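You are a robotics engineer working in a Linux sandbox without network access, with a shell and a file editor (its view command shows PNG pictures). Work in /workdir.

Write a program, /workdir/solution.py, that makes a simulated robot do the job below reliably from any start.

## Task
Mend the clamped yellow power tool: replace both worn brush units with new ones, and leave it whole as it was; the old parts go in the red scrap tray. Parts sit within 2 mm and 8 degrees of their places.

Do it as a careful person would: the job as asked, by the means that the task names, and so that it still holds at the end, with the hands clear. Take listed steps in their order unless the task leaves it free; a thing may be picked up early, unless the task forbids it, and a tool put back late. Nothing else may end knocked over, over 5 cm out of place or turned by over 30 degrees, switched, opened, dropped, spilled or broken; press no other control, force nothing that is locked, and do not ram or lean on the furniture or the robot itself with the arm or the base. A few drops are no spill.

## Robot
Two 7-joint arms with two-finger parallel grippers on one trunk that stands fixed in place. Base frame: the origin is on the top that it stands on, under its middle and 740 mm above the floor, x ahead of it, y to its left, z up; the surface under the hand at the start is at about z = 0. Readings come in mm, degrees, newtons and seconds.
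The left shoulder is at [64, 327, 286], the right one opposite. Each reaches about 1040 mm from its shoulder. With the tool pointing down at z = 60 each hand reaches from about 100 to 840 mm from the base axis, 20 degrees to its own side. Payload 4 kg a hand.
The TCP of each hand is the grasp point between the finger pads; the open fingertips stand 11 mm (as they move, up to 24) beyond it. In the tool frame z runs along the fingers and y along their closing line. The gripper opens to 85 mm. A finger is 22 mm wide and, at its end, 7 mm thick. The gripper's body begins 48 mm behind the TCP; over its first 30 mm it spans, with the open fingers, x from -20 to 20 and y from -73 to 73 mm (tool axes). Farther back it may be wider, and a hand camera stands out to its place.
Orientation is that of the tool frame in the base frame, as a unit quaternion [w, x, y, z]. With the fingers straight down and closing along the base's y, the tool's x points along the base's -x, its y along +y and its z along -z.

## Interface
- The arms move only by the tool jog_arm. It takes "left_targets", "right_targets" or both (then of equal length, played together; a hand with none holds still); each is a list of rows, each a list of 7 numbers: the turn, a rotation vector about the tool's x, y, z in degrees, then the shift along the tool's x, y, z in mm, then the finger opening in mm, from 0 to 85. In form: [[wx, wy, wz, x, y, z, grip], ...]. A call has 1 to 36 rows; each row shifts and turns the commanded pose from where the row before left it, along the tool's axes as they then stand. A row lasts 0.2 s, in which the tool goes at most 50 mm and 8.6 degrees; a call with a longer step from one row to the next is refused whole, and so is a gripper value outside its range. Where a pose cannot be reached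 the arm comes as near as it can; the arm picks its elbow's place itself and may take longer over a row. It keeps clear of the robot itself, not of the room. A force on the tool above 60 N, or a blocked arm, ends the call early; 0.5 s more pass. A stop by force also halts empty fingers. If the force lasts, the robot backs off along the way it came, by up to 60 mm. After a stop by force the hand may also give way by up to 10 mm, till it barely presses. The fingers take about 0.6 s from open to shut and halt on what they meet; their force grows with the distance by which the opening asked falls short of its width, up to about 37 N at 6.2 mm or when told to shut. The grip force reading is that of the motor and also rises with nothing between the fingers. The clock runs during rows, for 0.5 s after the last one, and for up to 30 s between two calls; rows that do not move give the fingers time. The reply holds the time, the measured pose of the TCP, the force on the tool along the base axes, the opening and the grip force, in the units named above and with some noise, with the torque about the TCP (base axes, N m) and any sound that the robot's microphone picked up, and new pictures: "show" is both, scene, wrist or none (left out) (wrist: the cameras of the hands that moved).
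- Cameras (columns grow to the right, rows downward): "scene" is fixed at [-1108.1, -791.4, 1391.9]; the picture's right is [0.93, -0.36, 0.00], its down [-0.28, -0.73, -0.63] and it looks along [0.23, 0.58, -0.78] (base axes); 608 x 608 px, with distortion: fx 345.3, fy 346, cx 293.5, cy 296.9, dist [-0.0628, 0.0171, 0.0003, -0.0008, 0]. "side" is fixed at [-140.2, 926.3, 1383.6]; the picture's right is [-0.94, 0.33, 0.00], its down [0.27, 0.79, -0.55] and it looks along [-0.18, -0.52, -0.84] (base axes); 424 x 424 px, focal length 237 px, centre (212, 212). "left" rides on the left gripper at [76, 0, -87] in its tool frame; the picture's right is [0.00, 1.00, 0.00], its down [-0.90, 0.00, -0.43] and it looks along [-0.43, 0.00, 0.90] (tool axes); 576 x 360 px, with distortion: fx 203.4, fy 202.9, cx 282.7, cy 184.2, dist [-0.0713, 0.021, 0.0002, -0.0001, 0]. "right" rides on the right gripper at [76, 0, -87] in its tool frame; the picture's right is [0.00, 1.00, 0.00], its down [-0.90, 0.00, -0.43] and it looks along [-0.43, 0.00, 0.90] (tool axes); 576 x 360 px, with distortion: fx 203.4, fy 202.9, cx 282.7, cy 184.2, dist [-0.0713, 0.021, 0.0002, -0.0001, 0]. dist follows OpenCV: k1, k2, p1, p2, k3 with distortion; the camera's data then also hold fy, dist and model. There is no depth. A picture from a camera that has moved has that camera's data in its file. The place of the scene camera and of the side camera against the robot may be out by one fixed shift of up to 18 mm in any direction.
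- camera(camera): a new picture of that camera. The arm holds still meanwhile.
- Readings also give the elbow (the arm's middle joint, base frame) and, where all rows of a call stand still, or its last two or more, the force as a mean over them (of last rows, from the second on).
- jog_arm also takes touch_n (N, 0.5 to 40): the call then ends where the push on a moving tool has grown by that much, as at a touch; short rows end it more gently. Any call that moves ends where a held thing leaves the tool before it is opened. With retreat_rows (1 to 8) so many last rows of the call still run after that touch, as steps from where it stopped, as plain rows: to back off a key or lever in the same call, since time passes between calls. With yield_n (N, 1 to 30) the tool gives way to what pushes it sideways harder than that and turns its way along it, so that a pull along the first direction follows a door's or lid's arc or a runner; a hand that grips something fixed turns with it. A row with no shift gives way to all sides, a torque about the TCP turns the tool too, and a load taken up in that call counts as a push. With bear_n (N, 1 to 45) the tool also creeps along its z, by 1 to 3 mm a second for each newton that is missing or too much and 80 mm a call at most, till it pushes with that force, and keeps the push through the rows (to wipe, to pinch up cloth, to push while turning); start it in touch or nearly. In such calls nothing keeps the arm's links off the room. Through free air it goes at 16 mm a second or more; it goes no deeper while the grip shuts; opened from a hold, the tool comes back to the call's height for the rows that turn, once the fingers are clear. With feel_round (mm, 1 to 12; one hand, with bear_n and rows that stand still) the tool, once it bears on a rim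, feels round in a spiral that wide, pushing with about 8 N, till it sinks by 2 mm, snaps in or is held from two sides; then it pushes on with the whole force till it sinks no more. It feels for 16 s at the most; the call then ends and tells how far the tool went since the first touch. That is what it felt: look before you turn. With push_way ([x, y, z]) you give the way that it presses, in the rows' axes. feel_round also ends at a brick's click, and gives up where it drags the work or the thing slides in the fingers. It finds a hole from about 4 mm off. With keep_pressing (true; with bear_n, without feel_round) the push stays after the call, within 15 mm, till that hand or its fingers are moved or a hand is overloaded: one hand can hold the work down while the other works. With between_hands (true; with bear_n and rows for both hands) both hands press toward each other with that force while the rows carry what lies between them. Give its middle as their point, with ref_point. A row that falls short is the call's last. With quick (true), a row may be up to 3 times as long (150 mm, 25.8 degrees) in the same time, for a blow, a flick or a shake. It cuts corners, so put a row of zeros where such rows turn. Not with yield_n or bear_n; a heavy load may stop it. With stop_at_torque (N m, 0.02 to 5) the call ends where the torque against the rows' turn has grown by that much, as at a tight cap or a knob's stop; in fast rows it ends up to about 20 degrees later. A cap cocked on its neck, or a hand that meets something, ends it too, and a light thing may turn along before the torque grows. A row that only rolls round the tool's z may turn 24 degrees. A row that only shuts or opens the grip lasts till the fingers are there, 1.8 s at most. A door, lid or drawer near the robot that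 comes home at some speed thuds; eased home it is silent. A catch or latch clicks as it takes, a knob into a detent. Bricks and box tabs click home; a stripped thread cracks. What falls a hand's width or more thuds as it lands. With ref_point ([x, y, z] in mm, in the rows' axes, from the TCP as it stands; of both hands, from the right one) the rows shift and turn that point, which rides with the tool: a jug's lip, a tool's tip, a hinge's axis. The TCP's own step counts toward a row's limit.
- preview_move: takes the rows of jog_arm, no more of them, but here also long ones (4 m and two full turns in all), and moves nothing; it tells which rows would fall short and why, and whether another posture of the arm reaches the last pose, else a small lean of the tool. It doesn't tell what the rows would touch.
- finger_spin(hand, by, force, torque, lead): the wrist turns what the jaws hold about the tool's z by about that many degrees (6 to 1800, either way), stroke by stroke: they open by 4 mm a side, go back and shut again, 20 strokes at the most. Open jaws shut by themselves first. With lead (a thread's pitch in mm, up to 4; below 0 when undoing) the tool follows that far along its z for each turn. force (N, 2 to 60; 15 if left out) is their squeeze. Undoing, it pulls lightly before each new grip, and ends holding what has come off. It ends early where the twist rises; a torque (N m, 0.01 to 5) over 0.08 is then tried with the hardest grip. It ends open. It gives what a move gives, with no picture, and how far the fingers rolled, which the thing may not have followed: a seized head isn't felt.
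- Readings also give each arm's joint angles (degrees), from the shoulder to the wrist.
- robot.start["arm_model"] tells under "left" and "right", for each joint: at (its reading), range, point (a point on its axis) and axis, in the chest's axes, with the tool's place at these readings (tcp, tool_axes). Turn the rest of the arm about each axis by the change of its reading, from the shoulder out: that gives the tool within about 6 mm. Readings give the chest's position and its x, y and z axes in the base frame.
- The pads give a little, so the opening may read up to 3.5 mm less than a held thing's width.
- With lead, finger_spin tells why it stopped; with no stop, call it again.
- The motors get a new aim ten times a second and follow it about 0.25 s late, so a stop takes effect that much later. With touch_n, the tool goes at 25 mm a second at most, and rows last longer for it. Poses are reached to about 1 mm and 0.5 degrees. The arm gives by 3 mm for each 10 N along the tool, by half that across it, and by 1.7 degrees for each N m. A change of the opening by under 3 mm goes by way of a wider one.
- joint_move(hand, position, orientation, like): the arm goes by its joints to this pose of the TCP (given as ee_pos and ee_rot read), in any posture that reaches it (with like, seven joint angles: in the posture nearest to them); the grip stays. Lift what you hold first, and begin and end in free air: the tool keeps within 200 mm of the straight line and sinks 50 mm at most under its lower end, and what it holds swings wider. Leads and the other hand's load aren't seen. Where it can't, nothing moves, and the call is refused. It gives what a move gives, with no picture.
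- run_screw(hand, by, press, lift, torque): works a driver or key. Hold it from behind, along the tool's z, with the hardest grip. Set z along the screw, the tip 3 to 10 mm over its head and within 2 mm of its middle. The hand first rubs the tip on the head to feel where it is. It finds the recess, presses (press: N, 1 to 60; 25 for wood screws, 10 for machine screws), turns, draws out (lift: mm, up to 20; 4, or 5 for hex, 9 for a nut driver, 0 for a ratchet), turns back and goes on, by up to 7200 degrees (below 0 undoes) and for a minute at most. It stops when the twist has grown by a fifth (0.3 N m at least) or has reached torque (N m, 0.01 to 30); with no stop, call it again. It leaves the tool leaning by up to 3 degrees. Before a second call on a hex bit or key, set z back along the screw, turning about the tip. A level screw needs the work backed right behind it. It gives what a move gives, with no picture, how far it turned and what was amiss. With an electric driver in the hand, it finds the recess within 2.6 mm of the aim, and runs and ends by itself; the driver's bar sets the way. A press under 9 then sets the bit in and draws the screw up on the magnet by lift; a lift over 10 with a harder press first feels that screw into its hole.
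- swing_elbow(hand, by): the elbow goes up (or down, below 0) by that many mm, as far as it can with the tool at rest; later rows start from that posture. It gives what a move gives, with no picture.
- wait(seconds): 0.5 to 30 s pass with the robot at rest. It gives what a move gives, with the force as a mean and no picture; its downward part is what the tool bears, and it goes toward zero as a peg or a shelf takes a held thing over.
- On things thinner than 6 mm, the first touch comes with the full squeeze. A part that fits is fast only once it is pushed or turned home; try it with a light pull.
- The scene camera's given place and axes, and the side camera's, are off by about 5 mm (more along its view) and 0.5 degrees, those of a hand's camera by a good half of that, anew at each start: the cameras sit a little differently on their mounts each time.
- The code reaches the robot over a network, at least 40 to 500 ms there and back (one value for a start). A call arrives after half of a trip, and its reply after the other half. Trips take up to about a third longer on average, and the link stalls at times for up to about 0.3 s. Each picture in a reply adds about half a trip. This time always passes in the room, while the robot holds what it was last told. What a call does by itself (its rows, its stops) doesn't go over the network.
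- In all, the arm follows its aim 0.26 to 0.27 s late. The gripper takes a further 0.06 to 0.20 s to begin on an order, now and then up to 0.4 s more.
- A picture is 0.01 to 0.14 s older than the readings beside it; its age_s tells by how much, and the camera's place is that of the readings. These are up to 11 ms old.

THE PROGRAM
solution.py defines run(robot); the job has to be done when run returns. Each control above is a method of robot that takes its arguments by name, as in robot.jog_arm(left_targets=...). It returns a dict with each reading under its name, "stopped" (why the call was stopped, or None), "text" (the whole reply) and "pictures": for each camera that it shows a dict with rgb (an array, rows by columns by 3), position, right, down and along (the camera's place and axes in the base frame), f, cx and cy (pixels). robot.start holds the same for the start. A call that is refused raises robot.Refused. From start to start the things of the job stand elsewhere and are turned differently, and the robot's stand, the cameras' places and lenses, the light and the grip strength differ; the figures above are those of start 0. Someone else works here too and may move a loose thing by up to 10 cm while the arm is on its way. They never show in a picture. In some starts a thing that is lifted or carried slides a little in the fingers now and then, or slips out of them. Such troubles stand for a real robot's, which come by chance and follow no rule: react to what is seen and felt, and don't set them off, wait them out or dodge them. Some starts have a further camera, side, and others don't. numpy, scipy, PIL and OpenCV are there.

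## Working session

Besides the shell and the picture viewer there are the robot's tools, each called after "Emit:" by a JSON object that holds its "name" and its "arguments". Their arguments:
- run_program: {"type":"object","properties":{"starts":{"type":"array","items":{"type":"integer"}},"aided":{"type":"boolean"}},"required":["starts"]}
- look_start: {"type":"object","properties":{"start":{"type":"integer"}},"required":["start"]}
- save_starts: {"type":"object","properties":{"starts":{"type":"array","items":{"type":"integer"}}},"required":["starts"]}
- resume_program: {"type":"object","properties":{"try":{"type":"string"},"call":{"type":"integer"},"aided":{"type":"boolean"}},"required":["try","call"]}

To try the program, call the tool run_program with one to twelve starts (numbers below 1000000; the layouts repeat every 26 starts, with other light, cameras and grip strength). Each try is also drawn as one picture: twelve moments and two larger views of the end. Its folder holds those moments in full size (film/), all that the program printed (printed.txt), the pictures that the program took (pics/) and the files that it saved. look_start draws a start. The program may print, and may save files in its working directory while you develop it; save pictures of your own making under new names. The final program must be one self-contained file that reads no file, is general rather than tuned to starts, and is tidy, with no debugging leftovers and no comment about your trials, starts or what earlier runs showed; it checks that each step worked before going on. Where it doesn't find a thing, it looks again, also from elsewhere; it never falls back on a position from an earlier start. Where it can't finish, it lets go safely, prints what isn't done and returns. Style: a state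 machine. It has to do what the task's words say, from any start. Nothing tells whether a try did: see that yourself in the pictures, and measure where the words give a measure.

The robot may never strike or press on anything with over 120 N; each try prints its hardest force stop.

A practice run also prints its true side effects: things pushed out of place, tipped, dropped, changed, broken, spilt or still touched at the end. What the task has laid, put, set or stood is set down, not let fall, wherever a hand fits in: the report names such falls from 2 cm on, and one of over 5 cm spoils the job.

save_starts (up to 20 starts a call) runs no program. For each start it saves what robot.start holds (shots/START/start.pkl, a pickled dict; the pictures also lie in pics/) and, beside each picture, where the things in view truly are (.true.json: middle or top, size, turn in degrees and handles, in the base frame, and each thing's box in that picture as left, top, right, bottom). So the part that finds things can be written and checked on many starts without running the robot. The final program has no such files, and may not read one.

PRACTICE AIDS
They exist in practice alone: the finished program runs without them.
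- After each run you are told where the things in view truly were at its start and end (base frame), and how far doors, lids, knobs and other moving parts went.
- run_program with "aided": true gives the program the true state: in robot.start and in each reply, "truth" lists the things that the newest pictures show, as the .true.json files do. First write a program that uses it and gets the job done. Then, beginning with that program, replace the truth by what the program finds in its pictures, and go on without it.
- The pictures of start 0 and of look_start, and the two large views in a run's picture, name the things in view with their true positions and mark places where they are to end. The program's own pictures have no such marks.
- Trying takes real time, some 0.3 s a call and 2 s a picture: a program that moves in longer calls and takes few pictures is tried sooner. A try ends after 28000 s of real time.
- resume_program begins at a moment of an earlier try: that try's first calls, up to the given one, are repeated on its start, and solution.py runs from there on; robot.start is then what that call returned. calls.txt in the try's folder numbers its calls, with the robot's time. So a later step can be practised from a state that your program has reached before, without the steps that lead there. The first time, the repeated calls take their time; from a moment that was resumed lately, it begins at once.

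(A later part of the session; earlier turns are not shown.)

```bash
cd /workdir; cat src/a_base.py; cat src/d_skills.py
```

```text
"""Replaces both brush units of the clamped angle grinder, with the right arm and the camera on it.

Lengths are in mm and angles in degrees; a pose is a 4 x 4 matrix in the base frame unless said otherwise.
"""
import collections
import contextlib
import functools
import itertools

import cv2
import numpy as np
from numpy.linalg import inv, norm
from scipy.optimize import least_squares
from scipy.spatial.transform import Rotation, Slerp
from scipy.special import ndtr


# ---------------------------------------------------------------- geometry

def vec(*values):
    return np.array(values, float)


def unit(v):
    return v / norm(v, axis=-1, keepdims=True)


def turn(*degrees):
    return Rotation.from_rotvec(degrees, degrees=True).as_matrix()


def rotvec(R):
    return Rotation.from_matrix(R[:3, :3]).as_rotvec(degrees=True)


def pose(place=(0, 0, 0), R=np.eye(3)):
    T = np.eye(4)
    T[:3, :3], T[:3, 3] = R, place
    return T


def apply(T, points):
    return np.asarray(points, float) @ T[:3, :3].T + T[:3, 3]


def raised(T, by):
    return pose((0, 0, by)) @ T


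def gap(a, b):
    """The distance and the angle between two poses."""
    return norm(a[:3, 3] - b[:3, 3]), norm(rotvec(inv(a) @ b))


def grid(xs, ys, z):
    return np.stack(np.meshgrid(xs, ys, [z], indexing='ij'), -1)[:, :, 0].astype(float)


def slant(T):
    """By how much a tool points away from straight down."""
    return np.degrees(np.arccos(np.clip(-T[2, 2], -1, 1)))


class Shape:
    """A thing made of boxes, each given by its low and its high corner in the thing's own frame."""

    def __init__(self, *boxes):
        self.boxes = [(vec(*low), vec(*high)) for low, high in boxes]
        self.corners = np.array([corner for box in self.boxes for corner in itertools.product(*zip(*box))])
        self.middle = (self.corners.min(0) + self.corners.max(0)) / 2

    def resting(self, R, spot):
        """The pose in which it rests on a spot when turned by R."""
        middle = R @ self.middle
        return pose(spot - (middle[0], middle[1], (self.corners @ R[2]).min()), R)

    def spot(self, T):
        """The spot that it rests on in the pose T."""
        return np.r_[apply(T, self.middle)[:2], apply(T, self.corners)[:, 2].min()]

    def distance(self, points):
        return np.min([norm(points - np.clip(points, low, high), axis=-1) for low, high in self.boxes], 0)

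    def faces(self, eye):
        """The faces seen from a place in the thing's frame, box by box from the back to the front."""
        def order(a, b):
            (low_a, high_a), (low_b, high_b) = self.boxes[a], self.boxes[b]
            k = int(np.argmax(np.r_[low_b - high_a, low_a - high_b]))
            return np.sign(high_a[k] - eye[k] if k < 3 else eye[k - 3] - high_b[k - 3])

        layers = []
        for index in sorted(range(len(self.boxes)), key=functools.cmp_to_key(order)):
            low, high = self.boxes[index]
            quads = []
            for axis in range(3):
                u, v = (axis + 1) % 3, (axis + 2) % 3
                if not low[axis] <= eye[axis] <= high[axis] and min((high - low)[[u, v]]) > 0.1:
                    quad = np.tile(np.clip(eye, low, high), (4, 1))
                    quad[:, u], quad[:, v] = (low[u], high[u], high[u], low[u]), (low[v], low[v], high[v], high[v])
                    quads.append(quad if eye[axis] < low[axis] else quad[::-1])
            if quads:
                layers.append((index, np.array(quads)))
        return layers

    def paint(self, view, T, pixels, blur, layers=None):
        """How much of each pixel each face fills, and the box that each face belongs to."""
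        layers = layers or self.faces(apply(inv(T), view.eye))
        corners = view.project(apply(T, np.concatenate([quads for _, quads in layers])))
        along = unit(np.roll(corners, -1, 1) - corners + 1e-9)
        inward = np.stack([-along[..., 1], along[..., 0]], -1)
        inside = ndtr((inward @ pixels.T - (inward * corners).sum(-1)[..., None]) / blur)
        fill = np.clip(inside[:, :2] + inside[:, 2:] - 1, 0, 1).prod(1)
        first = 0
        for _, quads in layers:
            fill[:first] *= np.clip(1 - fill[first:first + len(quads)].sum(0), 0, 1)
            first += len(quads)
        return fill.T, np.array([index for index, quads in layers for _ in quads])


class Kind(Shape):
    """A thing to look for. Each of its parts is a box followed by the colours that the box may show."""

    def __init__(self, name, *parts):
        super().__init__(*[part[:2] for part in parts])
        self.name = name
        self.looks = [np.array(colours, float) for colours in itertools.product(*[part[2:] for part in parts])]


# ---------------------------------------------------------------- the things of the job

WOOD, RED, BLACK, SOOT = (150, 125, 88), (160, 32, 36), (38, 38, 38), (58, 54, 50)

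# A brush unit's origin is on top of it, over the middle of its body; x points to the carbon.
NEW = Kind('new brush unit',
           ((-6, -7.8, -24.5), (6, 7.8, -8), (95, 92, 86)),
           ((-2.3, -7.8, -8), (6, 7.8, -0.01), (130, 98, 34)),
           ((-2.3, -7.8, -0.01), (6, 7.8, 0), (160, 122, 42), (235, 195, 85), (255, 250, 200)),
           ((6, -3, -8), (6.01, 3, -1.2), BLACK),
           ((6, -3.9, -18.2), (8.7, 3.9, -10.9), BLACK))
WORN = Kind('worn brush unit', ((-6, -7.8, -24.5), (6, 7.8, -8), SOOT), ((-2.3, -7.8, -8), (6, 7.8, 0), SOOT))
TRAY = Kind('scrap tray', ((-55, -42.5, -22), (55, 42.5, 0), RED))
TRAY_FLOOR = 4

# The cover's origin is the middle of its top; x follows the arrow on its label, to the grinder's head.
COVER = Kind('tail cover',
             ((-44.5, -27, -26.3), (44.5, 27, -0.03), (205, 145, 30)),
             ((-21, -11, -0.03), (29, 11, -0.02), (65, 82, 80)),
             ((-18, -9, -0.02), (14, 9, -0.01), (165, 168, 155)),
             ((17, -4, -0.02), (24, 4, -0.01), (235, 230, 210)))
LABEL = Shape(((-21, -11, -0.01), (29, 11, 0)))
COVER_CROWN = 2.4           # a fingertip meets the cover this far below the label's level
TAIL_LEVEL = 56             # height over the bench of the rim that the cover sits on

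# The grinder (board, body, clamp, disc) and its two seated brush units, in the frame of its shut cover.
GRINDER = Shape(((-46, -54, -83), (250, 54, -67)), ((-50, -36, -67), (245, 36, 6)),
                ((75, -50, -67), (100, 50, -22)), ((145, -64, 6), (275, 64, 32)))
POCKETS = [pose((11.3, -18.5, -11.4), turn(0, 0, 90)), pose((11.3, 18.5, -11.4), turn(0, 0, -90))]

UPRIGHT = [np.eye(3)]
ANY_SIDE = UPRIGHT + [turn(90, 0, 0), turn(-90, 0, 0), turn(0, 90, 0), turn(0, -90, 0), turn(180, 0, 0)]


# ---------------------------------------------------------------- grips

# tool is the tool's pose in the thing's frame, held the thing's pose in the tool once the pads have squared it.
Grip = collections.namedtuple('Grip', 'tool held narrowest widest')

COVER_GRIP = pose((0, 0, -4.4), ON_TOP)
UNIT_GRIP = pose((2.5, 0, 16), ON_TOP)


def cover_grips(T):
    tools = [inv(COVER_GRIP) @ pose(R=turn(0, pitch, 0)) for pitch in (0, 12, -12)]
    return [Grip(tool, inv(tool), 53, 62) for tool in tools if slant(T @ tool) < 30]


def unit_grips(T):
    """Ways to take a brush unit from the bench, those that are fit for seating it first."""
    grips = []
    for pitch, side, roll in itertools.product((0, 45, -45, 90, -90, 135, -135), (0, 180, 90, -90),
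                                               (0, 10, -10, 18, -18, 25, -25)):
        tip, narrowest = ((-2.5, 0, -8.1), 13) if pitch == side == 0 else ((0, 0, -14), 10)
        square, tool = [pose(tip, turn(0, 0, side) @ turn(0, pitch, 0) @ turn(angle, 0, 0) @ ON_TOP)
                        @ pose((0, 0, -FINGERTIP)) for angle in (0, roll)]
        if slant(T @ tool) < 50 and abs((T @ square)[2, 1]) < 0.3:
            headroom = apply(T @ tool, grid((-11, 11), (-20, 20), FINGERTIP))[..., 2].min() - NEW.spot(T)[2]
            back = pose((0, 0, max(0, 1.5 - headroom) / (T @ tool)[2, 2]))
            grips.append(Grip(tool @ back, inv(square @ back), narrowest, 19))
    return grips


def scrap_grips(T):
    return sorted(unit_grips(T), key=lambda grip: round(slant(T @ grip.tool)))


def pocket_grips():
    """A seated unit is taken by its cap, with the camera over either side of it."""
    return [Grip(tool, inv(tool), 13, 19) for tool in (inv(UNIT_GRIP) @ pose(R=turn(0, 0, yaw)) for yaw in (0, 180))]


def leanings(T, angles):
    """A pose leant about its origin by these angles, first the ways that take the wrist off the robot's body."""
    def room(leant):
        return norm(apply(leant, (0, 0, -150))[:2] - POSTS, axis=1).min()

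    for angle in angles:
        axes = np.arange(8 if angle else 1) * np.pi / 4
        turns = [turn(angle * np.cos(axis), angle * np.sin(axis), 0) for axis in axes]
        yield from sorted((pose(T[:3, 3], R @ T[:3, :3]) for R in turns), key=room, reverse=True)[:4]


# ---------------------------------------------------------------- skills

# Pairs of poses to search from: high over the bench, and looking back at what stands by the robot's feet.
HIGH_LOOKOUTS = [[pose((x, y + shift, 330), DOWN) for shift in (40, -40)]
                 for x, y in ((230, -20), (420, -20), (250, -330), (250, 220))]
BACK_LOOKOUT = [pose((115, y, 215), turn(roll, 15, 0) @ ON_TOP) for y, roll in ((-10, 10), (75, 0))]


class Skills:
    """Getting about, finding things, taking and leaving them."""

    def __init__(self, robot):
        self.arm = Arm(robot)
        self.home = None                                        # the shut cover's pose, which places the grinder
        self.bench = None
        self.places = {COVER: [], NEW: [], WORN: [], TRAY: []}  # the spots where each kind was last seen
        self.misses = []                                        # the spots that did not turn out as they looked

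    def clearance(self, points):
        """How near points come to the grinder and to the large things on the bench."""
        if self.home is None:
            return np.inf
        return min(GRINDER.distance(apply(inv(self.home), points)).min(), self.bench.clearance(points))

    def fits(self, T):
        """Whether a pose leaves room for the hand and for the elbow."""
        return (self.clearance(apply(T, self.arm.outline())) > 4 and apply(T, HAND)[:, 2].min() > 12
                and norm(apply(T, (0, 0, -310)) - SHOULDER) > FOLDED)

    def missed(self, spot, within):
        return sum(norm(miss[:2] - spot[:2]) < within for miss in self.misses)

    def routes(self, goal):
        """Level ways that pass over things and in front of the trunk, from above the hand to above a pose."""
        start, outline = self.arm.aim, self.arm.outline()
        shares = np.linspace(0, 1, 17)
        places = np.outer(1 - shares, start[:2, 3]) + np.outer(shares, goal[:2, 3])
        radius = min(*norm(places[[0, -1]], axis=1), 170)
        places[1:-1, 0] = np.maximum(places[1:-1, 0], np.sqrt(np.maximum(radius ** 2 - places[1:-1, 1] ** 2, 0)))
        turns = Slerp((0, 1), Rotation.from_matrix([start[:3, :3], goal[:3, :3]]))(shares).as_matrix()
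        swing = rotvec(turns[-1] @ turns[0].T)[2]
        lowest = 110 if norm(places[-1] - places[0]) > 80 or abs(swing) > 45 else 0
        for extra in (0, -360 * np.sign(swing)) if abs(swing) > 45 else (0,):
            way = np.array([pose((*place, 0), turn(0, 0, extra * share) @ R)
                            for place, share, R in zip(places, shares, turns)])
            swept = np.concatenate([apply(T, outline) for T in way])
            tried = np.inf
            for level in sorted(np.maximum((start[2, 3], goal[2, 3]), lowest), reverse=True):
                while self.clearance(swept + (0, 0, level)) < 12:
                    level += 6
                if level < tried - 20:
                    tried = level
                    yield raised(way, level)

    def go(self, goals, above=0., opening=None):
        """Goes to so far above the first of these poses that is in reach, and tells which that is."""
        arm = self.arm
        for index, goal in enumerate(goals):
            stop = raised(goal, above)
            for way in self.routes(stop):
                if arm.reaches([*way, stop, goal]):
                    arm.move(way[0])
                    if opening is not None:
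                        arm.set_fingers(opening)
                    arm.move(*way[1:])
                    arm.descend(stop)
                    return index
        raise OutOfReach('the place is out of reach')

    def look_from(self, goals):
        self.go(goals)
        return self.arm.look()

    def look_at(self, spot, far):
        """A view of a spot, from that far off or else from further."""
        return self.look_from(filter(self.fits, (
            T @ pose((-35, 0, -far - more)) for more, yaw in itertools.product((0, 40, 80), (0, -90))
            for T in leanings(pose(spot, turn(0, 0, yaw) @ DOWN), (0, 22)))))

    def views_from(self, poses):
        """A view from each of the poses that is in reach."""
        views = []
        for T in poses:
            with contextlib.suppress(OutOfReach):
                views.append(self.look_from([T]))
        return views

    def credible(self, view, kind, hits, least):
        """The hits that are neither hidden by something nor scrapped already, marked down for misses near them."""
        kept = []
        for likeness, T in hits:
            middle = apply(T, kind.middle)
            sight_line = np.linspace(middle, middle + 70 * (view.eye - middle) / (view.eye - middle)[2], 15)
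            hidden = middle[2] < TAIL_LEVEL and self.clearance(sight_line) <= 0
            scrapped = kind is WORN and any(norm(middle - spot) < 50 for spot in self.places[TRAY][:1])
            likeness -= 0.1 * self.missed(middle, 15)
            if likeness >= least and not hidden and not scrapped:
                kept.append((likeness, T))
        return distinct(kept, kind)

    def suggested(self, views, kind, stances):
        """The spots where these far views seem to show a kind, first those that they agree on best."""
        def support(spot):
            return sum(likeness - 0.5 for likeness, T in hits if norm(kind.spot(T) - spot) < 12)

        hits = [hit for view in views for hit in self.credible(view, kind, scan(view, kind, stances, 0, 0.5), 0.5)]
        spots = sorted((kind.spot(T) for _, T in distinct(hits, kind)), key=support, reverse=True)
        return [spot for spot in spots[:3] if support(spot) > 0.07]

    def leads(self, kind, stances):
        """Spots to look at, and from how far: where a kind was last seen, then wherever the lookouts suggest."""
        while self.places[kind]:
            yield from ((self.places[kind][0], far) for far in (95, 170))
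            self.places[kind].pop(0)
        for lookout in [BACK_LOOKOUT] + HIGH_LOOKOUTS:
            yield from ((spot, 95) for spot in self.suggested(self.views_from(lookout), kind, stances))

    def locate(self, kind, stances):
        """A close view of a kind, and the poses that it shows it in."""
        least = 0.6
        for spot, far in self.leads(kind, stances):
            with contextlib.suppress(OutOfReach):
                view = self.look_at(spot, far)
                hits = (self.credible(view, kind, match(view, kind, stances, spot, 60, least), least)
                        or self.credible(view, kind, scan(view, kind, stances, spot[2], least), least))
                if hits:
                    self.places[kind] = ([kind.spot(T) for _, T in hits]
                                         + [old for old in self.places[kind] if norm(old - spot) > 60])
                    return view, [T for _, T in hits]
        raise NotFound(f'no {kind.name} is to be seen')

    def examine(self, kind, stances, T, earlier):
        """The exact pose of a thing right under the hand, from a new view and an earlier one."""
        view = self.arm.look()
        for _, seen in match(view, kind, stances, kind.spot(T), 14, 0.62, yaw_step=10)[:1]:
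            seen, explained = refine([earlier, view], kind, seen, (3, 3, 3, *8 * abs(seen[2, :3]).round()))
            if explained > 0.55:
                return seen
        self.misses.append(kind.spot(T))
        raise Trouble(f'the {kind.name} is not where it was seen')

    def take(self, kind, stances, grips_for, opening, hover):
        """Finds a loose thing, grasps it and lifts it off its ground."""
        arm = self.arm
        view, found = self.locate(kind, stances)
        for _ in range(3):
            options = [(T, grip) for grips in itertools.zip_longest(*map(grips_for, found))
                       for T, grip in zip(found, grips) if grip and (kind is COVER or self.fits(T @ grip.tool))]
            seen, grip = options[self.go([T @ grip.tool for T, grip in options], hover, opening)]
            found = [T := self.examine(kind, stances, seen, view)]
            if gap(T, seen)[1] < 20:
                break
        else:
            raise Trouble(f'the views disagree on how the {kind.name} lies')
        self.reach_for(kind, T, grip, hover)
        upward = abs(T[2, :3]).round()
        there, explained = refine([arm.look()], kind, T, (*2 - 2 * upward, *4 * upward))
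        if explained < 0.4 or gap(there, T)[0] > 4:
            raise Trouble(f'the {kind.name} is not between the fingers')
        self.seize(kind, T, grip)
        self.places[kind] = [spot for spot in self.places[kind] if norm(spot - kind.spot(T)) > 20]
        arm.move(raised(arm.aim, 14), pace=4)

    def reach_for(self, kind, T, grip, hover):
        self.arm.move(raised(T @ grip.tool, hover), pace=8)
        if self.arm.touch(T @ grip.tool, 4) > 3:
            raise Trouble(f'the fingers met something on their way to the {kind.name}')

    def seize(self, kind, T, grip):
        """Shuts the fingers on a thing in the pose T, which centres it between them."""
        off = (inv(self.arm.pose) @ T - inv(grip.tool))[:3, 3] * (1, 0, 1)
        if not self.arm.grasp(kind, pose(off) @ grip.held, grip.narrowest, grip.widest):
            self.misses.append(kind.spot(T))
            raise Trouble(f'the fingers did not get hold of the {kind.name}')

    def set_down(self, goals):
        """Lowers what is held until it touches, at the first of these poses that is in reach; gives its spot."""
        arm = self.arm
        goal = goals[self.go(goals, 22)]
        if not 1.5 < arm.touch(raised(goal, -10), 3, pace=3) < 20:
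            self.misses.append(goal[:3, 3])
            raise Trouble(f'the {arm.load.name} did not meet the ground where it should')
        spot = arm.load.spot(goal @ arm.held)
        arm.set_fingers(min(arm.width + 16, 85))
        arm.back_off(30)
        return spot

    def press(self, goals, force):
        """Presses with shut fingers at the first of these poses in reach; tells how far above it they stop."""
        goal = goals[self.go(goals, 10, opening=0)]
        proud = self.arm.touch(raised(goal, -5), force, pace=1.5) - 5
        self.arm.back_off(12)
        return proud
```

```bash
cd /workdir; cat src/e_job.py; cat dev/trace.py; cat dev/build.sh; cat dev/ed.py
```

```text
# ---------------------------------------------------------------- the job

# Poses of the tool, in the cover's frame, that show the grinder from many sides.
SIGHTS = [pose((5, -40, 90), turn(0, 0, 90) @ ON_TOP),
          pose((50, -40, 80), turn(0, 20, 0) @ turn(0, 0, 90) @ ON_TOP),
          pose((-35, 0, 90), ON_TOP),
          pose((-50, 0, 70), turn(0, -15, 0) @ ON_TOP),
          pose((0, 0, 41), ON_TOP)]
OVER_TAIL = pose((-35, 0, 68), ON_TOP)
PARKING = vec(310, -320, 0)     # things are set aside on bare bench near here, in front of the right shoulder
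MOST_STEPS, MOST_TROUBLES = 90, 12


class Job(Skills):
    """The state machine. Each state is a method; next_state picks the one that the job's status calls for."""

    def __init__(self, robot):
        super().__init__(robot)
        self.failures = (Trouble, robot.Refused)
        self.overview = None                # views of the bench from high above
        self.calibrated = False
        self.shut = None                    # the shut cover's pose as it looks from the hand that grips it
        self.cover = 'shut'                 # shut, astray, parked or on
        self.pockets = ['worn', 'worn']     # worn, empty, loose, jammed or new
        self.scrapped, self.lost = 0, 0     # worn units seen in the tray, and those not found again
        self.soot = 0                       # the area that the former fill
        self.checks = []                    # states that are due as soon as the hand is empty
        self.regrip = False                 # what is held has to be set down and taken anew

    def run(self):
        troubles = 0
        for _ in range(MOST_STEPS):
            state = self.next_state()
            if state is None or troubles > MOST_TROUBLES:
                break
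            try:
                state()
            except self.failures as trouble:
                print(f'{state.__name__}: {trouble}')
                troubles += 1
                if isinstance(trouble, Slipped):
                    self.note_slip(trouble.kind)
        self.leave()
        self.report()

    def next_state(self):
        load, mended = self.arm.load, self.pockets == ['new', 'new']
        if not self.calibrated:
            return self.find_grinder if self.home is None else self.survey
        if load is COVER:
            return self.close_cover if mended and not self.regrip else self.set_aside
        if load is NEW:
            return self.set_aside if self.regrip else self.seat_unit
        if load is WORN:
            return self.scrap_unit
        if not mended and self.cover != 'parked':
            return self.open_cover if self.cover == 'shut' else self.fetch_cover
        if 'loose' in self.pockets:
            return self.press_unit
        if self.checks:
            return self.checks[0]
        if self.scrapped + self.lost + self.pockets.count('worn') < 2:
            return self.gather_unit
        if 'worn' in self.pockets or 'jammed' in self.pockets:
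            return self.pull_unit
        if not mended:
            return self.fetch_unit
        return {'parked': self.fetch_cover, 'astray': self.fetch_cover, 'on': self.press_cover}.get(self.cover)

    def note_slip(self, kind):
        below = apply(self.arm.pose @ self.arm.held, kind.middle) * (1, 1, 0)
        self.places[kind].insert(0, below)
        if kind is COVER:
            self.cover = 'astray'
            on_grinder = below + (0, 0, TAIL_LEVEL)
            if GRINDER.distance(apply(inv(self.home), on_grinder)) < 10:
                self.places[COVER].insert(0, on_grinder)
        elif kind is NEW:
            self.checks = [self.check_pockets]

    # ------------------------------------------------------------ states

    def find_grinder(self):
        for views in filter(None, map(self.views_from, HIGH_LOOKOUTS)):
            for _, rough in scan(views[0], COVER, UPRIGHT, TAIL_LEVEL, 0.42)[:4]:
                for _, T in match(views[0], COVER, UPRIGHT, COVER.spot(rough), 15, 0.42, yaw_step=5)[:1]:
                    T, explained = refine(views, COVER, T, (4, 4, 0, 0, 0, 5))
                    if explained > 0.85:
                        self.home, self.bench, self.overview = T, Bench(views, T), views
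                        return
        raise NotFound('the grinder is not to be seen')

    def survey(self):
        """Looks at the grinder from many sides, which calibrates the camera and shows the spares and the tray."""
        near, back = self.views_from(self.home @ sight for sight in SIGHTS), self.views_from(BACK_LOOKOUT)
        mount, support = calibrate(self.overview + near + back, self.arm.mount)
        home, explained = refine(near + back, COVER, self.home, (4, 4, 3, 0, 0, 3))
        if support < 100 or explained < 0.85:
            self.home = None
            raise Trouble('the views of the grinder do not agree')
        self.arm.mount, self.home, self.calibrated = mount, home, True
        for kind in NEW, TRAY:
            self.places[kind] = self.suggested(self.overview[:1] + back, kind, UPRIGHT)

    def open_cover(self):
        arm, grip = self.arm, cover_grips(self.home)[0]
        self.go([self.home @ grip.tool], 30, opening=85)
        self.reach_for(COVER, self.home, grip, 30)
        self.seize(COVER, self.home, grip)
        self.shut = self.cover_in_hand()
        self.cover, self.checks = 'astray', [self.check_pockets]
        arm.move(raised(arm.aim, 14), pace=3)
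        arm.move(raised(arm.aim, 20), pace=8)

    def cover_in_hand(self):
        arm = self.arm
        T, explained = refine([arm.look()], COVER, arm.pose @ arm.held, (3, 1, 3, 3, 3, 2))
        if explained < 0.7 or np.greater(gap(T, arm.pose @ arm.held), (12, 10)).any():
            self.regrip = True
            raise Trouble('the cover sits badly in the fingers')
        arm.held = inv(arm.pose) @ T
        return T

    def set_aside(self):
        """Stands what is held on bare bench; a unit that can't be stood from this grip is laid down."""
        arm, kind = self.arm, self.arm.load
        spots, room = Bench.SPOTS[::8, ::8].reshape(-1, 3), self.bench.room[::8, ::8].ravel()
        for taken in self.places[COVER][:self.cover == 'parked'] + self.places[NEW] + self.misses:
            room = np.minimum(room, norm((spots - taken)[:, :2], axis=1) - 30)
        merit = np.minimum(room, 90) - 0.1 * norm(spots - PARKING, axis=1)
        goals = []
        for stance, spot in itertools.product(UPRIGHT if kind is COVER else ANY_SIDE, spots[np.argsort(-merit)[:4]]):
            tools = [kind.resting(self.home[:3, :3] @ turn(0, 0, yaw) @ stance, spot) @ inv(arm.held)
                     for yaw in (0, 90, 180, 270)]
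            goals += sorted((T for T in tools if slant(T) < 52 and self.fits(T)), key=lambda T: gap(T, arm.aim)[1])
        self.places[kind].insert(0, self.set_down(goals))
        if kind is COVER:
            self.cover = 'parked'

    def check_pockets(self):
        view = self.look_from([self.home @ OVER_TAIL])
        for index, pocket in enumerate(POCKETS):
            seen = content(view, self.home, pocket)
            if seen != 'new':
                self.pockets[index] = seen
            elif self.pockets[index] not in ('new', 'jammed'):
                self.pockets[index] = 'loose'
        self.checks.pop(0)

    def pull_unit(self):
        index = next(index for index, state in enumerate(self.pockets) if state in ('worn', 'jammed'))
        kind, pocket = WORN if self.pockets[index] == 'worn' else NEW, self.home @ POCKETS[index]
        grips = sorted(pocket_grips(), key=lambda grip: gap(pocket @ grip.tool, pose(R=DOWN))[1])
        grip = grips[self.go([pocket @ grip.tool for grip in grips], 20, opening=30)]
        self.checks = [self.check_pockets]
        self.reach_for(kind, pocket, grip, 20)
        self.seize(kind, pocket, grip)
        self.pockets[index], self.regrip = 'empty', True
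        if kind is WORN:
            self.checks.insert(0, self.check_tray)
        self.arm.move(raised(self.arm.aim, 15), pace=3)

    def scrap_unit(self):
        arm = self.arm
        view, (tray, *_) = self.locate(TRAY, UPRIGHT)
        taken = soot(view, tray)
        spots = [TRAY.spot(tray) + (shift, 0, TRAY_FLOOR) for shift in (17, -17)]
        spot = min(spots, key=lambda spot: (self.missed(spot, 20), (norm(taken - spot, axis=1) < 20).sum() // 50))
        goals = []
        for T in leanings(pose(spot, DOWN), (0, 14, 26, 34)):
            middle, lowest = apply(T @ arm.held, WORN.middle), apply(T, arm.outline())[:, 2].min()
            goals.append(pose(spot - (*middle[:2], lowest)) @ T)
        self.places[WORN] = [self.set_down(list(filter(self.fits, goals)))]

    def check_tray(self):
        view, (tray, *_) = self.locate(TRAY, UPRIGHT)
        area = len(soot(view, tray))
        if area > self.soot + 100:
            self.scrapped, self.soot = self.scrapped + 1, area
        self.checks.pop(0)

    def gather_unit(self):
        """Picks up a worn unit that is neither in its pocket nor in the tray."""
        try:
            self.take(WORN, ANY_SIDE, scrap_grips, opening=36, hover=20)
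        except NotFound:
            self.lost += 1
            raise
        self.checks = [self.check_tray]

    def fetch_unit(self):
        self.take(NEW, ANY_SIDE, unit_grips, opening=32, hover=20)
        self.regrip = gap(self.arm.held, UNIT_GRIP)[1] > 1

    def seat_unit(self):
        arm, index = self.arm, self.pockets.index('empty')
        pocket = self.home @ POCKETS[index]
        self.go([pocket @ inv(arm.held)], 32)
        slid, _ = fit([arm.look()], NEW, arm.pose @ arm.held, (0, 0, 3, 0, 0, 0), margin=-1.5)
        arm.held = inv(arm.pose) @ slid
        goal = pocket @ inv(arm.held)
        arm.move(raised(goal, 15), pace=5)
        if arm.touch(raised(goal, -3), 6, pace=2) > 7:
            arm.back_off(1.5)
            arm.feel_round()
        if arm.pose[2, 3] > goal[2, 3] + 4:
            self.regrip = True
            arm.back_off(15, pace=4)
            raise Trouble('the new unit did not go into its pocket')
        arm.touch(raised(arm.aim, -5), 10, pace=1)
        arm.set_fingers(28)
        self.pockets[index] = 'loose'
        arm.back_off(15)

    def press_unit(self):
        """Presses a unit home, and tells by its height whether it is."""
        index = self.pockets.index('loose')
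        goals = [raised(self.home @ POCKETS[index] @ grip.tool, FINGERTIP - UNIT_GRIP[2, 3]) for grip in pocket_grips()]
        proud = self.press(sorted(goals, key=lambda T: gap(T, self.arm.aim)[1]), 12)
        self.pockets[index] = 'jammed' if proud > 1.8 else 'new' if proud > -2.5 else 'empty'
        self.checks = [self.check_pockets]
        if self.pockets[index] != 'new':
            raise Trouble(f'the new unit is {proud:+.1f} mm off its seat')

    def fetch_cover(self):
        self.take(COVER, UPRIGHT, cover_grips, opening=85, hover=45)
        self.cover, self.regrip = 'astray', False

    def close_cover(self):
        """Lowers the cover along the housing's edge and pushes it till it snaps."""
        def tool(back, up):
            return self.shut @ pose((-back, 0, up)) @ inv(arm.held)

        arm = self.arm
        self.go([tool(5, 0)], 40)
        self.cover_in_hand()
        arm.move(tool(1, 26), pace=5)
        if arm.touch(tool(0, 8), 5, pace=3) > 3 or arm.touch(tool(0, -8), 15, pace=1.5) > 11:
            self.regrip = True
            arm.move(tool(0, 35), pace=4)
            raise Trouble('the cover did not go down on its rim')
        arm.set_fingers(74)
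        self.cover, self.places[COVER] = 'on', [COVER.spot(self.home)]
        arm.back_off(35)

    def press_cover(self):
        """Presses the cover home, and tells by its height and by sight whether it is."""
        proud = self.press([self.home @ pose((0, 0, FINGERTIP - COVER_CROWN), ON_TOP)], 15)
        seen, explained = refine([self.look_from([self.home @ OVER_TAIL])], COVER, self.home, (3, 3, 0, 0, 0, 3))
        if abs(proud) > 1.5 or explained < 0.8 or max(gap(seen, self.home)) > 1.5:
            self.cover = 'astray'
            raise Trouble('the cover is not flush')
        self.cover = 'shut'

    # ------------------------------------------------------------ the end

    def leave(self):
        """Sets down whatever is still held and takes the hand clear."""
        arm = self.arm
        if arm.load:
            with contextlib.suppress(*self.failures):
                self.set_aside()
        with contextlib.suppress(*self.failures):
            if arm.load:
                arm.touch(raised(arm.aim, -arm.aim[2, 3]), 3)
                arm.set_fingers(min(arm.width + 16, 85))
            arm.move(raised(arm.aim, max(0, 190 - arm.aim[2, 3])))
            arm.set_fingers(85)

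    def report(self):
        undone = [what for what, left in (
            (f'{2 - self.scrapped} worn unit(s) not in the scrap tray', self.scrapped < 2),
            (f"{2 - self.pockets.count('new')} new unit(s) not seated", self.pockets != ['new', 'new']),
            ('the cover is not shut', self.cover != 'shut')) if left]
        print('Not done: ' + '; '.join(undone) if undone else
              'Done: both brush units are new, the worn ones are in the scrap tray and the cover is shut.')


def run(robot):
    Job(robot).run()


# ================================================================ development trace (not part of the program)
import pickle as _pickle, time as _time, traceback as _tb
np.set_printoptions(suppress=True, linewidth=250, precision=2)
_F = open('log.txt', 'w'); _LOG = []; _S = dict(state='', truth=[], t=0, n=0)
def _p(*a): print(*a, file=_F, flush=True)
def _d(T): return f'{T[:3,3].round(1)} yaw {np.degrees(np.arctan2(T[1,0],T[0,0])):.1f} z{T[:3,2].round(2)}'
class _Proxy:
    def __init__(s, robot): s.r = robot; s.start = robot.start; s.Refused = robot.Refused; s.job = None; s.no = 0
    def preview_move(s, **k):
        rep = s.r.preview_move(**k); _S['n'] += 1
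        if 'every row is in reach' not in rep['text']: s.no += 1; s.why = rep['text'][:160].replace('\n', ' ')
        return rep
    def jog_arm(s, **k):
        if s.no: _p('      previews refused', s.no, s.why); s.no = 0
        k = _meddle(s, k)
        rep = s.r.jog_arm(**k); _S['n'] += 1; _S['t'] = rep['time']
        T = pose(rep['right_ee_pos'], Rotation.from_quat(np.roll(rep['right_ee_rot'], -1)).as_matrix())
        heard = ' '.join(l for l in rep['text'].split('\n') if l.startswith('heard'))
        _p(f"   #{_S['n']} t{rep['time']:.0f} n{len(k['right_targets'])}", {a: b for a, b in k.items() if a != 'right_targets'} or '', _d(T), 'f', rep['right_force'], 'open', rep['right_opening'], rep['right_grasp_force'], (rep['stopped'] or '')[:40], heard)
        return rep
    def camera(s, **k):
        rep = s.r.camera(**k); _S['n'] += 1; a = s.job.arm
        _LOG.append(dict(tag=_S['state'], pic=rep['pictures']['right'], p=a.pose[:3, 3], R=a.pose[:3, :3], mount=a.mount, held=a.held, truth=rep.get('truth', [])))
        _p('   look', len(_LOG) - 1, *[f"| {t['name'][:4]} {t.get('centre')} y{t.get('yaw')} t{t.get('tilt')}" for t in rep.get('truth', []) if 'brush' in t['name'] or 'cover' in t['name'] or 'red scrap' in t['name']])
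        return rep
def _meddle(proxy, k): return k
def _spy(name, show):
    f = globals()[name]
    def g(*a, **k):
        r = f(*a, **k); line = show(r, *a)
        if line: _p('      ' + name, line)
        return r
    globals()[name] = g
_spy('fit', lambda r, views, shape, T, *a: f'{len(views)}v {_d(r[0])} q {r[1]:.2f} moved {(inv(T) @ r[0])[:3,3].round(1)}')
_spy('calibrate', lambda r, *a: f'{r[1]}')
_spy('content', lambda r, *a: r)
_spy('soot', lambda r, *a: f'{len(r)}')
_spy('match', lambda r, view, kind, st, spot, reach, *a: reach in (14, 60) and f'{kind.name} ' + ' | '.join(f'{l:.2f} {_d(T)}' for l, T in r[:4]) or '')
_spy('scan', lambda r, view, kind, *a: f'{kind.name} ' + ' | '.join(f'{l:.2f} {T[:2,3].round()}' for l, T in r[:6]))
def run(robot):
    proxy = _Proxy(robot); job = proxy.job = Job(proxy); t0 = _time.time()
    nxt, prs = job.next_state, job.press
    def next_state():
        st = nxt(); _S['state'] = st.__name__ if st else 'end'
        _p(f"== {_S['state']} cover={job.cover} {job.pockets} scrapped={job.scrapped} real {_time.time() - t0:.0f}", ' '.join(k.name[:4] + str(np.round(v)[:, :2].astype(int).tolist()).replace(' ', '') for k, v in job.places.items() if v))
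        return st
    def press(*a):
        r = prs(*a); _p(f'      proud {r:.2f}'); return r
    job.next_state, job.press = next_state, press
    _setup(job)
    try: job.run()
    except Exception: _p(_tb.format_exc()); print(_tb.format_exc()[-600:])
    finally: _pickle.dump(_LOG, open('log.pkl', 'wb'))
def _setup(job): pass
#!/bin/bash
cd /workdir
cat src/a_base.py src/b_vision.py src/c_arm.py src/d_skills.py src/e_job.py > solution.py
for f in "$@"; do cat dev/$f.py >> solution.py; done
python3 -m pyflakes solution.py 2>/dev/null; python3 -m py_compile solution.py && wc -l solution.py
def edit(path, *pairs):
    p='/workdir/'+path; s=open(p).read()
    for a,b in zip(pairs[::2],pairs[1::2]):
        assert s.count(a)==1,(s.count(a),a)
        s=s.replace(a,b)
    open(p,'w').write(s)
def between(path, a, b, new):
    p='/workdir/'+path; s=open(p).read()
    assert s.count(a)==1,(s.count(a),a)
    i=s.index(a); j=s.index(b,i+1)
    open(p,'w').write(s[:i]+new+s[j:])
```

```bash
cd /workdir; cat src/b_vision.py
```

```text
# ---------------------------------------------------------------- vision

class View:
    """A picture of the hand's camera, placed by the hand's pose and the camera's pose on the hand."""

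    def __init__(self, picture, hand, mount):
        self.rgb, self.hand = picture['rgb'], hand
        self.K = vec((picture['f'], 0, picture['cx'] - 0.5),
                     (0, picture.get('fy', picture['f']), picture['cy'] - 0.5), (0, 0, 1))
        self.dist = vec(*picture.get('dist', np.zeros(5)))
        self.gain = np.clip(np.median(self.rgb[:len(self.rgb) // 2, :, 2]) / WOOD[2], 0.7, 2.5)
        self.remount(mount)

    def remount(self, mount):
        T = self.hand @ mount
        self.R, self.eye = T[:3, :3], T[:3, 3]

    def exposed(self, colours):
        return np.minimum(self.gain * np.asarray(colours), 255)

    def project(self, points):
        q = (np.asarray(points, float) - self.eye) @ self.R
        x, y = np.moveaxis(np.clip(q[..., :2] / np.maximum(q[..., 2:], 1e-3), -3, 3), -1, 0)
        k1, k2, p1, p2, k3 = self.dist
        r = x * x + y * y
        s = 1 + r * (k1 + r * (k2 + r * k3))
        x, y = x * s + 2 * p1 * x * y + p2 * (r + 2 * x * x), y * s + 2 * p2 * x * y + p1 * (r + 2 * y * y)
        return np.stack([x, y], -1) * self.K.diagonal()[:2] + self.K[:2, 2]

    def bearings(self, pixels):
        flat = cv2.undistortPointsIter(np.asarray(pixels, float).reshape(-1, 1, 2), self.K, self.dist, None, None,
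                                       (cv2.TERM_CRITERIA_COUNT, 20, 0)).reshape(-1, 2)
        return unit(np.c_[flat, np.ones(len(flat))])

    def on_level(self, pixel, z):
        ray = self.R @ self.bearings(pixel)[0]
        return self.eye + ray * (z - self.eye[2]) / min(ray[2], -1e-3)

    def sample(self, points):
        """The colours at a grid of points; black where they are out of sight."""
        uv = self.project(points).astype(np.float32)
        return cv2.remap(self.rgb, uv[..., 0], uv[..., 1], cv2.INTER_CUBIC)

    def colour(self, T, xs, ys):
        """The median colour of a patch of the plane z = 0 of the pose T."""
        return np.median(self.sample(apply(T, grid(np.linspace(*xs, 7), np.linspace(*ys, 7), 0))), (0, 1))


def matched(views):
    """For each two views that overlap: both of them, and the bearings in each of the features that they share."""
    sift = cv2.SIFT_create(contrastThreshold=0.015, enable_precise_upscale=True)
    found = []
    for view in views:
        keys, descriptors = sift.detectAndCompute(cv2.cvtColor(view.rgb, cv2.COLOR_RGB2GRAY), None)
        if len(keys) > 1:
            found.append((view, view.bearings([key.pt for key in keys]), descriptors))
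    pairs = []
    for (a, rays_a, of_a), (b, rays_b, of_b) in itertools.combinations(found, 2):
        good = [m for m, rival in cv2.BFMatcher().knnMatch(of_a, of_b, k=2) if m.distance < 0.7 * rival.distance]
        rays_a, rays_b = rays_a[[m.queryIdx for m in good]], rays_b[[m.trainIdx for m in good]]
        off_hand = norm(rays_a - rays_b, axis=1) > 0.02
        if off_hand.sum() >= 5 and norm(a.eye - b.eye) > 25:
            pairs.append((a, b, rays_a[off_hand], rays_b[off_hand]))
    return pairs


def calibrate(views, mount):
    """The camera's pose on the hand that makes the views agree, and how many matched features bear it out."""
    pairs = matched(views)
    if not pairs:
        return mount, 0

    def misses(x):
        """By how many pixels each pair of matched rays fails to meet."""
        for view in views:
            view.remount(mount @ pose(x[:3], turn(*x[3:])))
        out = []
        for a, b, rays_a, rays_b in pairs:
            rays_a, rays_b = rays_a @ a.R.T, rays_b @ b.R.T
            across_a, across_b = np.cross(b.eye - a.eye, rays_a), np.cross(b.eye - a.eye, rays_b)
            out.append(a.K[0, 0] * (across_a * rays_b).sum(1) / np.sqrt((across_a ** 2 + across_b ** 2).sum(1)))
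        return np.concatenate(out)

    x = np.zeros(6)
    for scale in (3., 0.7, 0.2):
        x = least_squares(misses, x, loss='cauchy', f_scale=scale).x
    return mount @ pose(x[:3], turn(*x[3:])), int((np.abs(misses(x)) < 0.5).sum())


def tones(rgb):
    """Brightness, yellowness and redness on a log scale, so that the light only adds a constant."""
    return (np.log(rgb + 12.) @ vec((0.2, 0.5, 1), (0.2, 0.5, -1), (0.2, -1, 0))).astype(np.float32)


def distinct(hits, kind):
    """Of (likeness, pose) pairs that lie on one another, the best one; the best of all comes first."""
    kept = []
    for likeness, T in sorted(hits, key=lambda hit: -hit[0]):
        if all(norm(kind.spot(T) - kind.spot(other)) > 0.6 * norm(np.ptp(kind.corners, axis=0)) for _, other in kept):
            kept.append((likeness, T))
    return kept


def match(view, kind, stances, spot, reach, least, yaw_step=15):
    """The resting poses within reach of a spot whose drawing is at least so much like the picture."""
    play = np.abs(view.project(spot + reach * vec((1, 0, 0), (0, 1, 0))) - view.project(spot)).max(0)
    span = np.ptp(view.project(spot + kind.corners), axis=0).max()
    step = int(np.clip(span / 20, 1, 8))
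    border = max(2.5, 11 * view.K[0, 0] / norm(spot - view.eye) / step)
    height, width = np.array(view.rgb.shape[:2]) // step
    scene = tones(cv2.resize(view.rgb[:height * step, :width * step], (width, height), interpolation=cv2.INTER_AREA))
    ground = view.exposed(WOOD)
    hits = []
    for stance, yaw in itertools.product(stances, range(0, 360, yaw_step)):
        T = kind.resting(turn(0, 0, yaw) @ stance, spot)
        corners = view.project(apply(T, kind.corners)) / step
        low, high = np.floor(corners.min(0) - border).astype(int), np.ceil(corners.max(0) + border).astype(int)
        start = np.maximum(low - play / step, 0).astype(int)
        stop = np.minimum(high + play / step, (width, height)).astype(int)
        if (stop - start < high - low).any():
            continue
        pixels = np.mgrid[low[1]:high[1], low[0]:high[0]][::-1].reshape(2, -1).T * step + (step - 1) / 2
        fill, owner = kind.paint(view, T, pixels, 0.4 + 0.5 * step)
        drawings = [tones(fill @ (view.exposed(look[owner]) - ground) + ground).reshape(*(high - low)[::-1], 3)
                    for look in kind.looks]
        window = scene[start[1]:stop[1], start[0]:stop[0]]
        likeness = np.max([cv2.matchTemplate(window, drawing, cv2.TM_CCOEFF_NORMED) for drawing in drawings], 0)
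        middle = apply(T, kind.middle)
        while likeness.max() >= least:
            _, best, _, at = cv2.minMaxLoc(likeness)
            seen = view.on_level(view.project(middle) + (start + at - low) * step, middle[2])
            hits.append((best, pose(seen - middle) @ T))
            cv2.circle(likeness, at, int(0.6 * span / step) + 1, -1, -1)
    return distinct(hits, kind)


def scan(view, kind, stances, level, least):
    """Like match, over all of a level that the view shows beyond the fingers."""
    height, width = view.rgb.shape[:2]
    hits = []
    for pixel in itertools.product(np.linspace(0.07, 0.93, 9) * width, np.linspace(0.09, 0.55, 4) * height):
        spot = view.on_level(pixel, level)
        far = norm(spot - view.eye)
        if far < 1.7 * (view.eye[2] - level):
            hits += match(view, kind, stances, spot, 0.19 * far, least, yaw_step=30)
    return distinct(hits, kind)


class Patch:
    """The pixels of a view on a thing and a margin round it, taken as flat faces before a smooth ground."""

    def __init__(self, view, shape, T, margin, mix):
        self.view, self.shape = view, shape
        self.layers = shape.faces(apply(inv(T), view.eye))
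        corners = view.project(apply(T, shape.corners))
        size = view.rgb.shape[1::-1]
        low = np.clip(corners.min(0) - margin - 2, 0, size).astype(int)
        high = np.clip(corners.max(0) + margin + 3, 0, size).astype(int)
        pixels = np.mgrid[low[0]:high[0], low[1]:high[1]].reshape(2, -1).T
        filled = shape.paint(view, T, pixels, abs(margin), self.layers)[0].sum(1)
        self.pixels = pixels[filled > (0.16 if margin > 0 else 0.84)]
        self.values = view.rgb[self.pixels[:, 1], self.pixels[:, 0]] @ mix
        self.ramp = np.c_[np.ones(len(self.pixels)), (self.pixels - corners.mean(0)) / 20]

    def misfit(self, T, blur):
        """What the best colours leave unexplained; faces of one box are kept alike."""
        fill, owner = self.shape.paint(self.view, T, self.pixels, blur, self.layers)
        A = np.c_[fill @ np.eye(len(self.shape.boxes))[owner], (1 - fill.sum(1))[:, None] * self.ramp, fill]
        ridge = np.r_[np.full(A.shape[1] - len(owner), 1e-3), np.full(len(owner), 2.)]
        return (A @ np.linalg.solve(A.T @ A + np.diag(ridge), A.T @ self.values) - self.values).ravel()

    def contrast(self):
        return (self.values - self.ramp @ np.linalg.lstsq(self.ramp, self.values, rcond=None)[0]).ravel()


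def fit(views, shape, T, play, margin=3., mix=np.eye(3) - 0.6 * np.outer(WOOD, WOOD) / np.dot(WOOD, WOOD)):
    """Refines a pose and tells what share of the pictures' contrast it explains.

    play is the error to expect along and about each of the thing's axes, 0 where there is none. mix turns rgb
    into the channels to compare; by default it plays down the shadows on the bench.
    """
    free = np.flatnonzero(play)

    def placed(x):
        change = np.zeros(6)
        change[free] = x[:-1]
        return T @ pose(change[:3], turn(*change[3:]))

    def misfit(x):
        return np.concatenate([patch.misfit(placed(x), x[-1]) for patch in patches] + [12 * x[:-1] / vec(*play)[free]])

    x = np.r_[np.zeros(len(free)), 1.]
    bounds = np.r_[np.full(len(free), -25), 0.45], np.r_[np.full(len(free), 25), 2.]
    for _ in range(3):
        patches = [Patch(view, shape, placed(x), margin, mix) for view in views]
        patches = [patch for patch in patches if len(patch.pixels) > 30]
        if not patches:
            return T, 0.
        x = least_squares(misfit, x, bounds=bounds, loss='soft_l1', f_scale=8., ftol=1e-4, max_nfev=20).x
    return placed(x), 1 - (misfit(x) ** 2).sum() / (1 + sum((patch.contrast() ** 2).sum() for patch in patches))


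def refine(views, kind, T, play):
    """Like fit; of the cover, the label's edges give the place and its arrow which way it points."""
    def arrow(T):
        return sum(view.colour(T, (18, 21), (-3, 3))[1] - view.colour(T, (24, 27), (side * 6, side * 8))[1]
                   for view in views for side in (1, -1))

    if kind is not COVER:
        return fit(views, kind, T, play)
    T, explained = fit(views, LABEL, T, play, margin=5., mix=vec((1,), (0,), (-1,)))
    return max(T, T @ pose(2 * LABEL.middle * (1, 0, 0), turn(0, 0, 180)), key=arrow), explained


class Bench:
    """What views from high above tell of the bench ahead of the robot's feet."""

    CELL = 3
    SPOTS = grid(np.arange(150, 660, CELL), np.arange(-660, 660, CELL), 0)

    def __init__(self, views, home):
        bare = known = False
        for view in views:
            shades = tones(view.sample(self.SPOTS))
            unlike = np.abs(shades - np.median(shades[:70, 100:-100], (0, 1)))
            bare |= (unlike < (0.3, 0.17, 0.24)).all(-1)
            known |= (unlike < (0.55, 0.12, 0.2)).all(-1)
            for share in np.linspace(0, 0.27, 8):
                known |= GRINDER.distance(apply(inv(home), self.SPOTS + share * (view.eye - self.SPOTS))) < 8
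        areas = cv2.connectedComponents(np.uint8(self.depth(known) > 12))[1]
        open_bench = self.depth((areas == 0) | ~np.isin(areas, areas[0])) < 14
        open_bench[0] = True
        large = self.depth(self.depth(~open_bench) < 45) < 55
        self.height = np.minimum(4 * self.depth(large), 290)        # how tall the large things on it may be
        self.room = self.depth(np.pad(bare, 1))[1:-1, 1:-1]         # the width of bare wood round each spot

    def depth(self, mask):
        return self.CELL * cv2.distanceTransform(mask.astype(np.uint8), cv2.DIST_L2, 5)

    def clearance(self, points):
        """How far points keep above the large things."""
        cells = ((points - self.SPOTS[0, 0])[..., :2] // self.CELL).astype(int)
        height = self.height[tuple(np.clip(cells, 0, np.subtract(self.height.shape, 1)).T)] * (cells[..., 0] >= 0)
        return np.where(height > 0, points[..., 2] - height, np.inf).min()


def content(view, home, pocket):
    """What a pocket shows: a brass cap brighter than the housing, a grey one, or the yellow housing in shadow."""
    cap, housing = view.colour(home @ pocket, (-0.5, 4.2), (-5, 5)), view.colour(home, (50, 62), (-10, 10))
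    if cap[1] > 0.85 * housing[1]:
        return 'new'
    return 'worn' if cap[0] < 1.9 * cap[2] else 'empty'


def soot(view, tray):
    """The square millimetres of the scrap tray that look dark and not red."""
    cells = apply(tray, grid(np.arange(-50, 51), np.arange(-38, 39), -10))
    red, green, _ = np.moveaxis(view.sample(cells).astype(float), -1, 0)
    return cells[(red < 0.6 * np.median(red)) & (red < 1.8 * green)]
```

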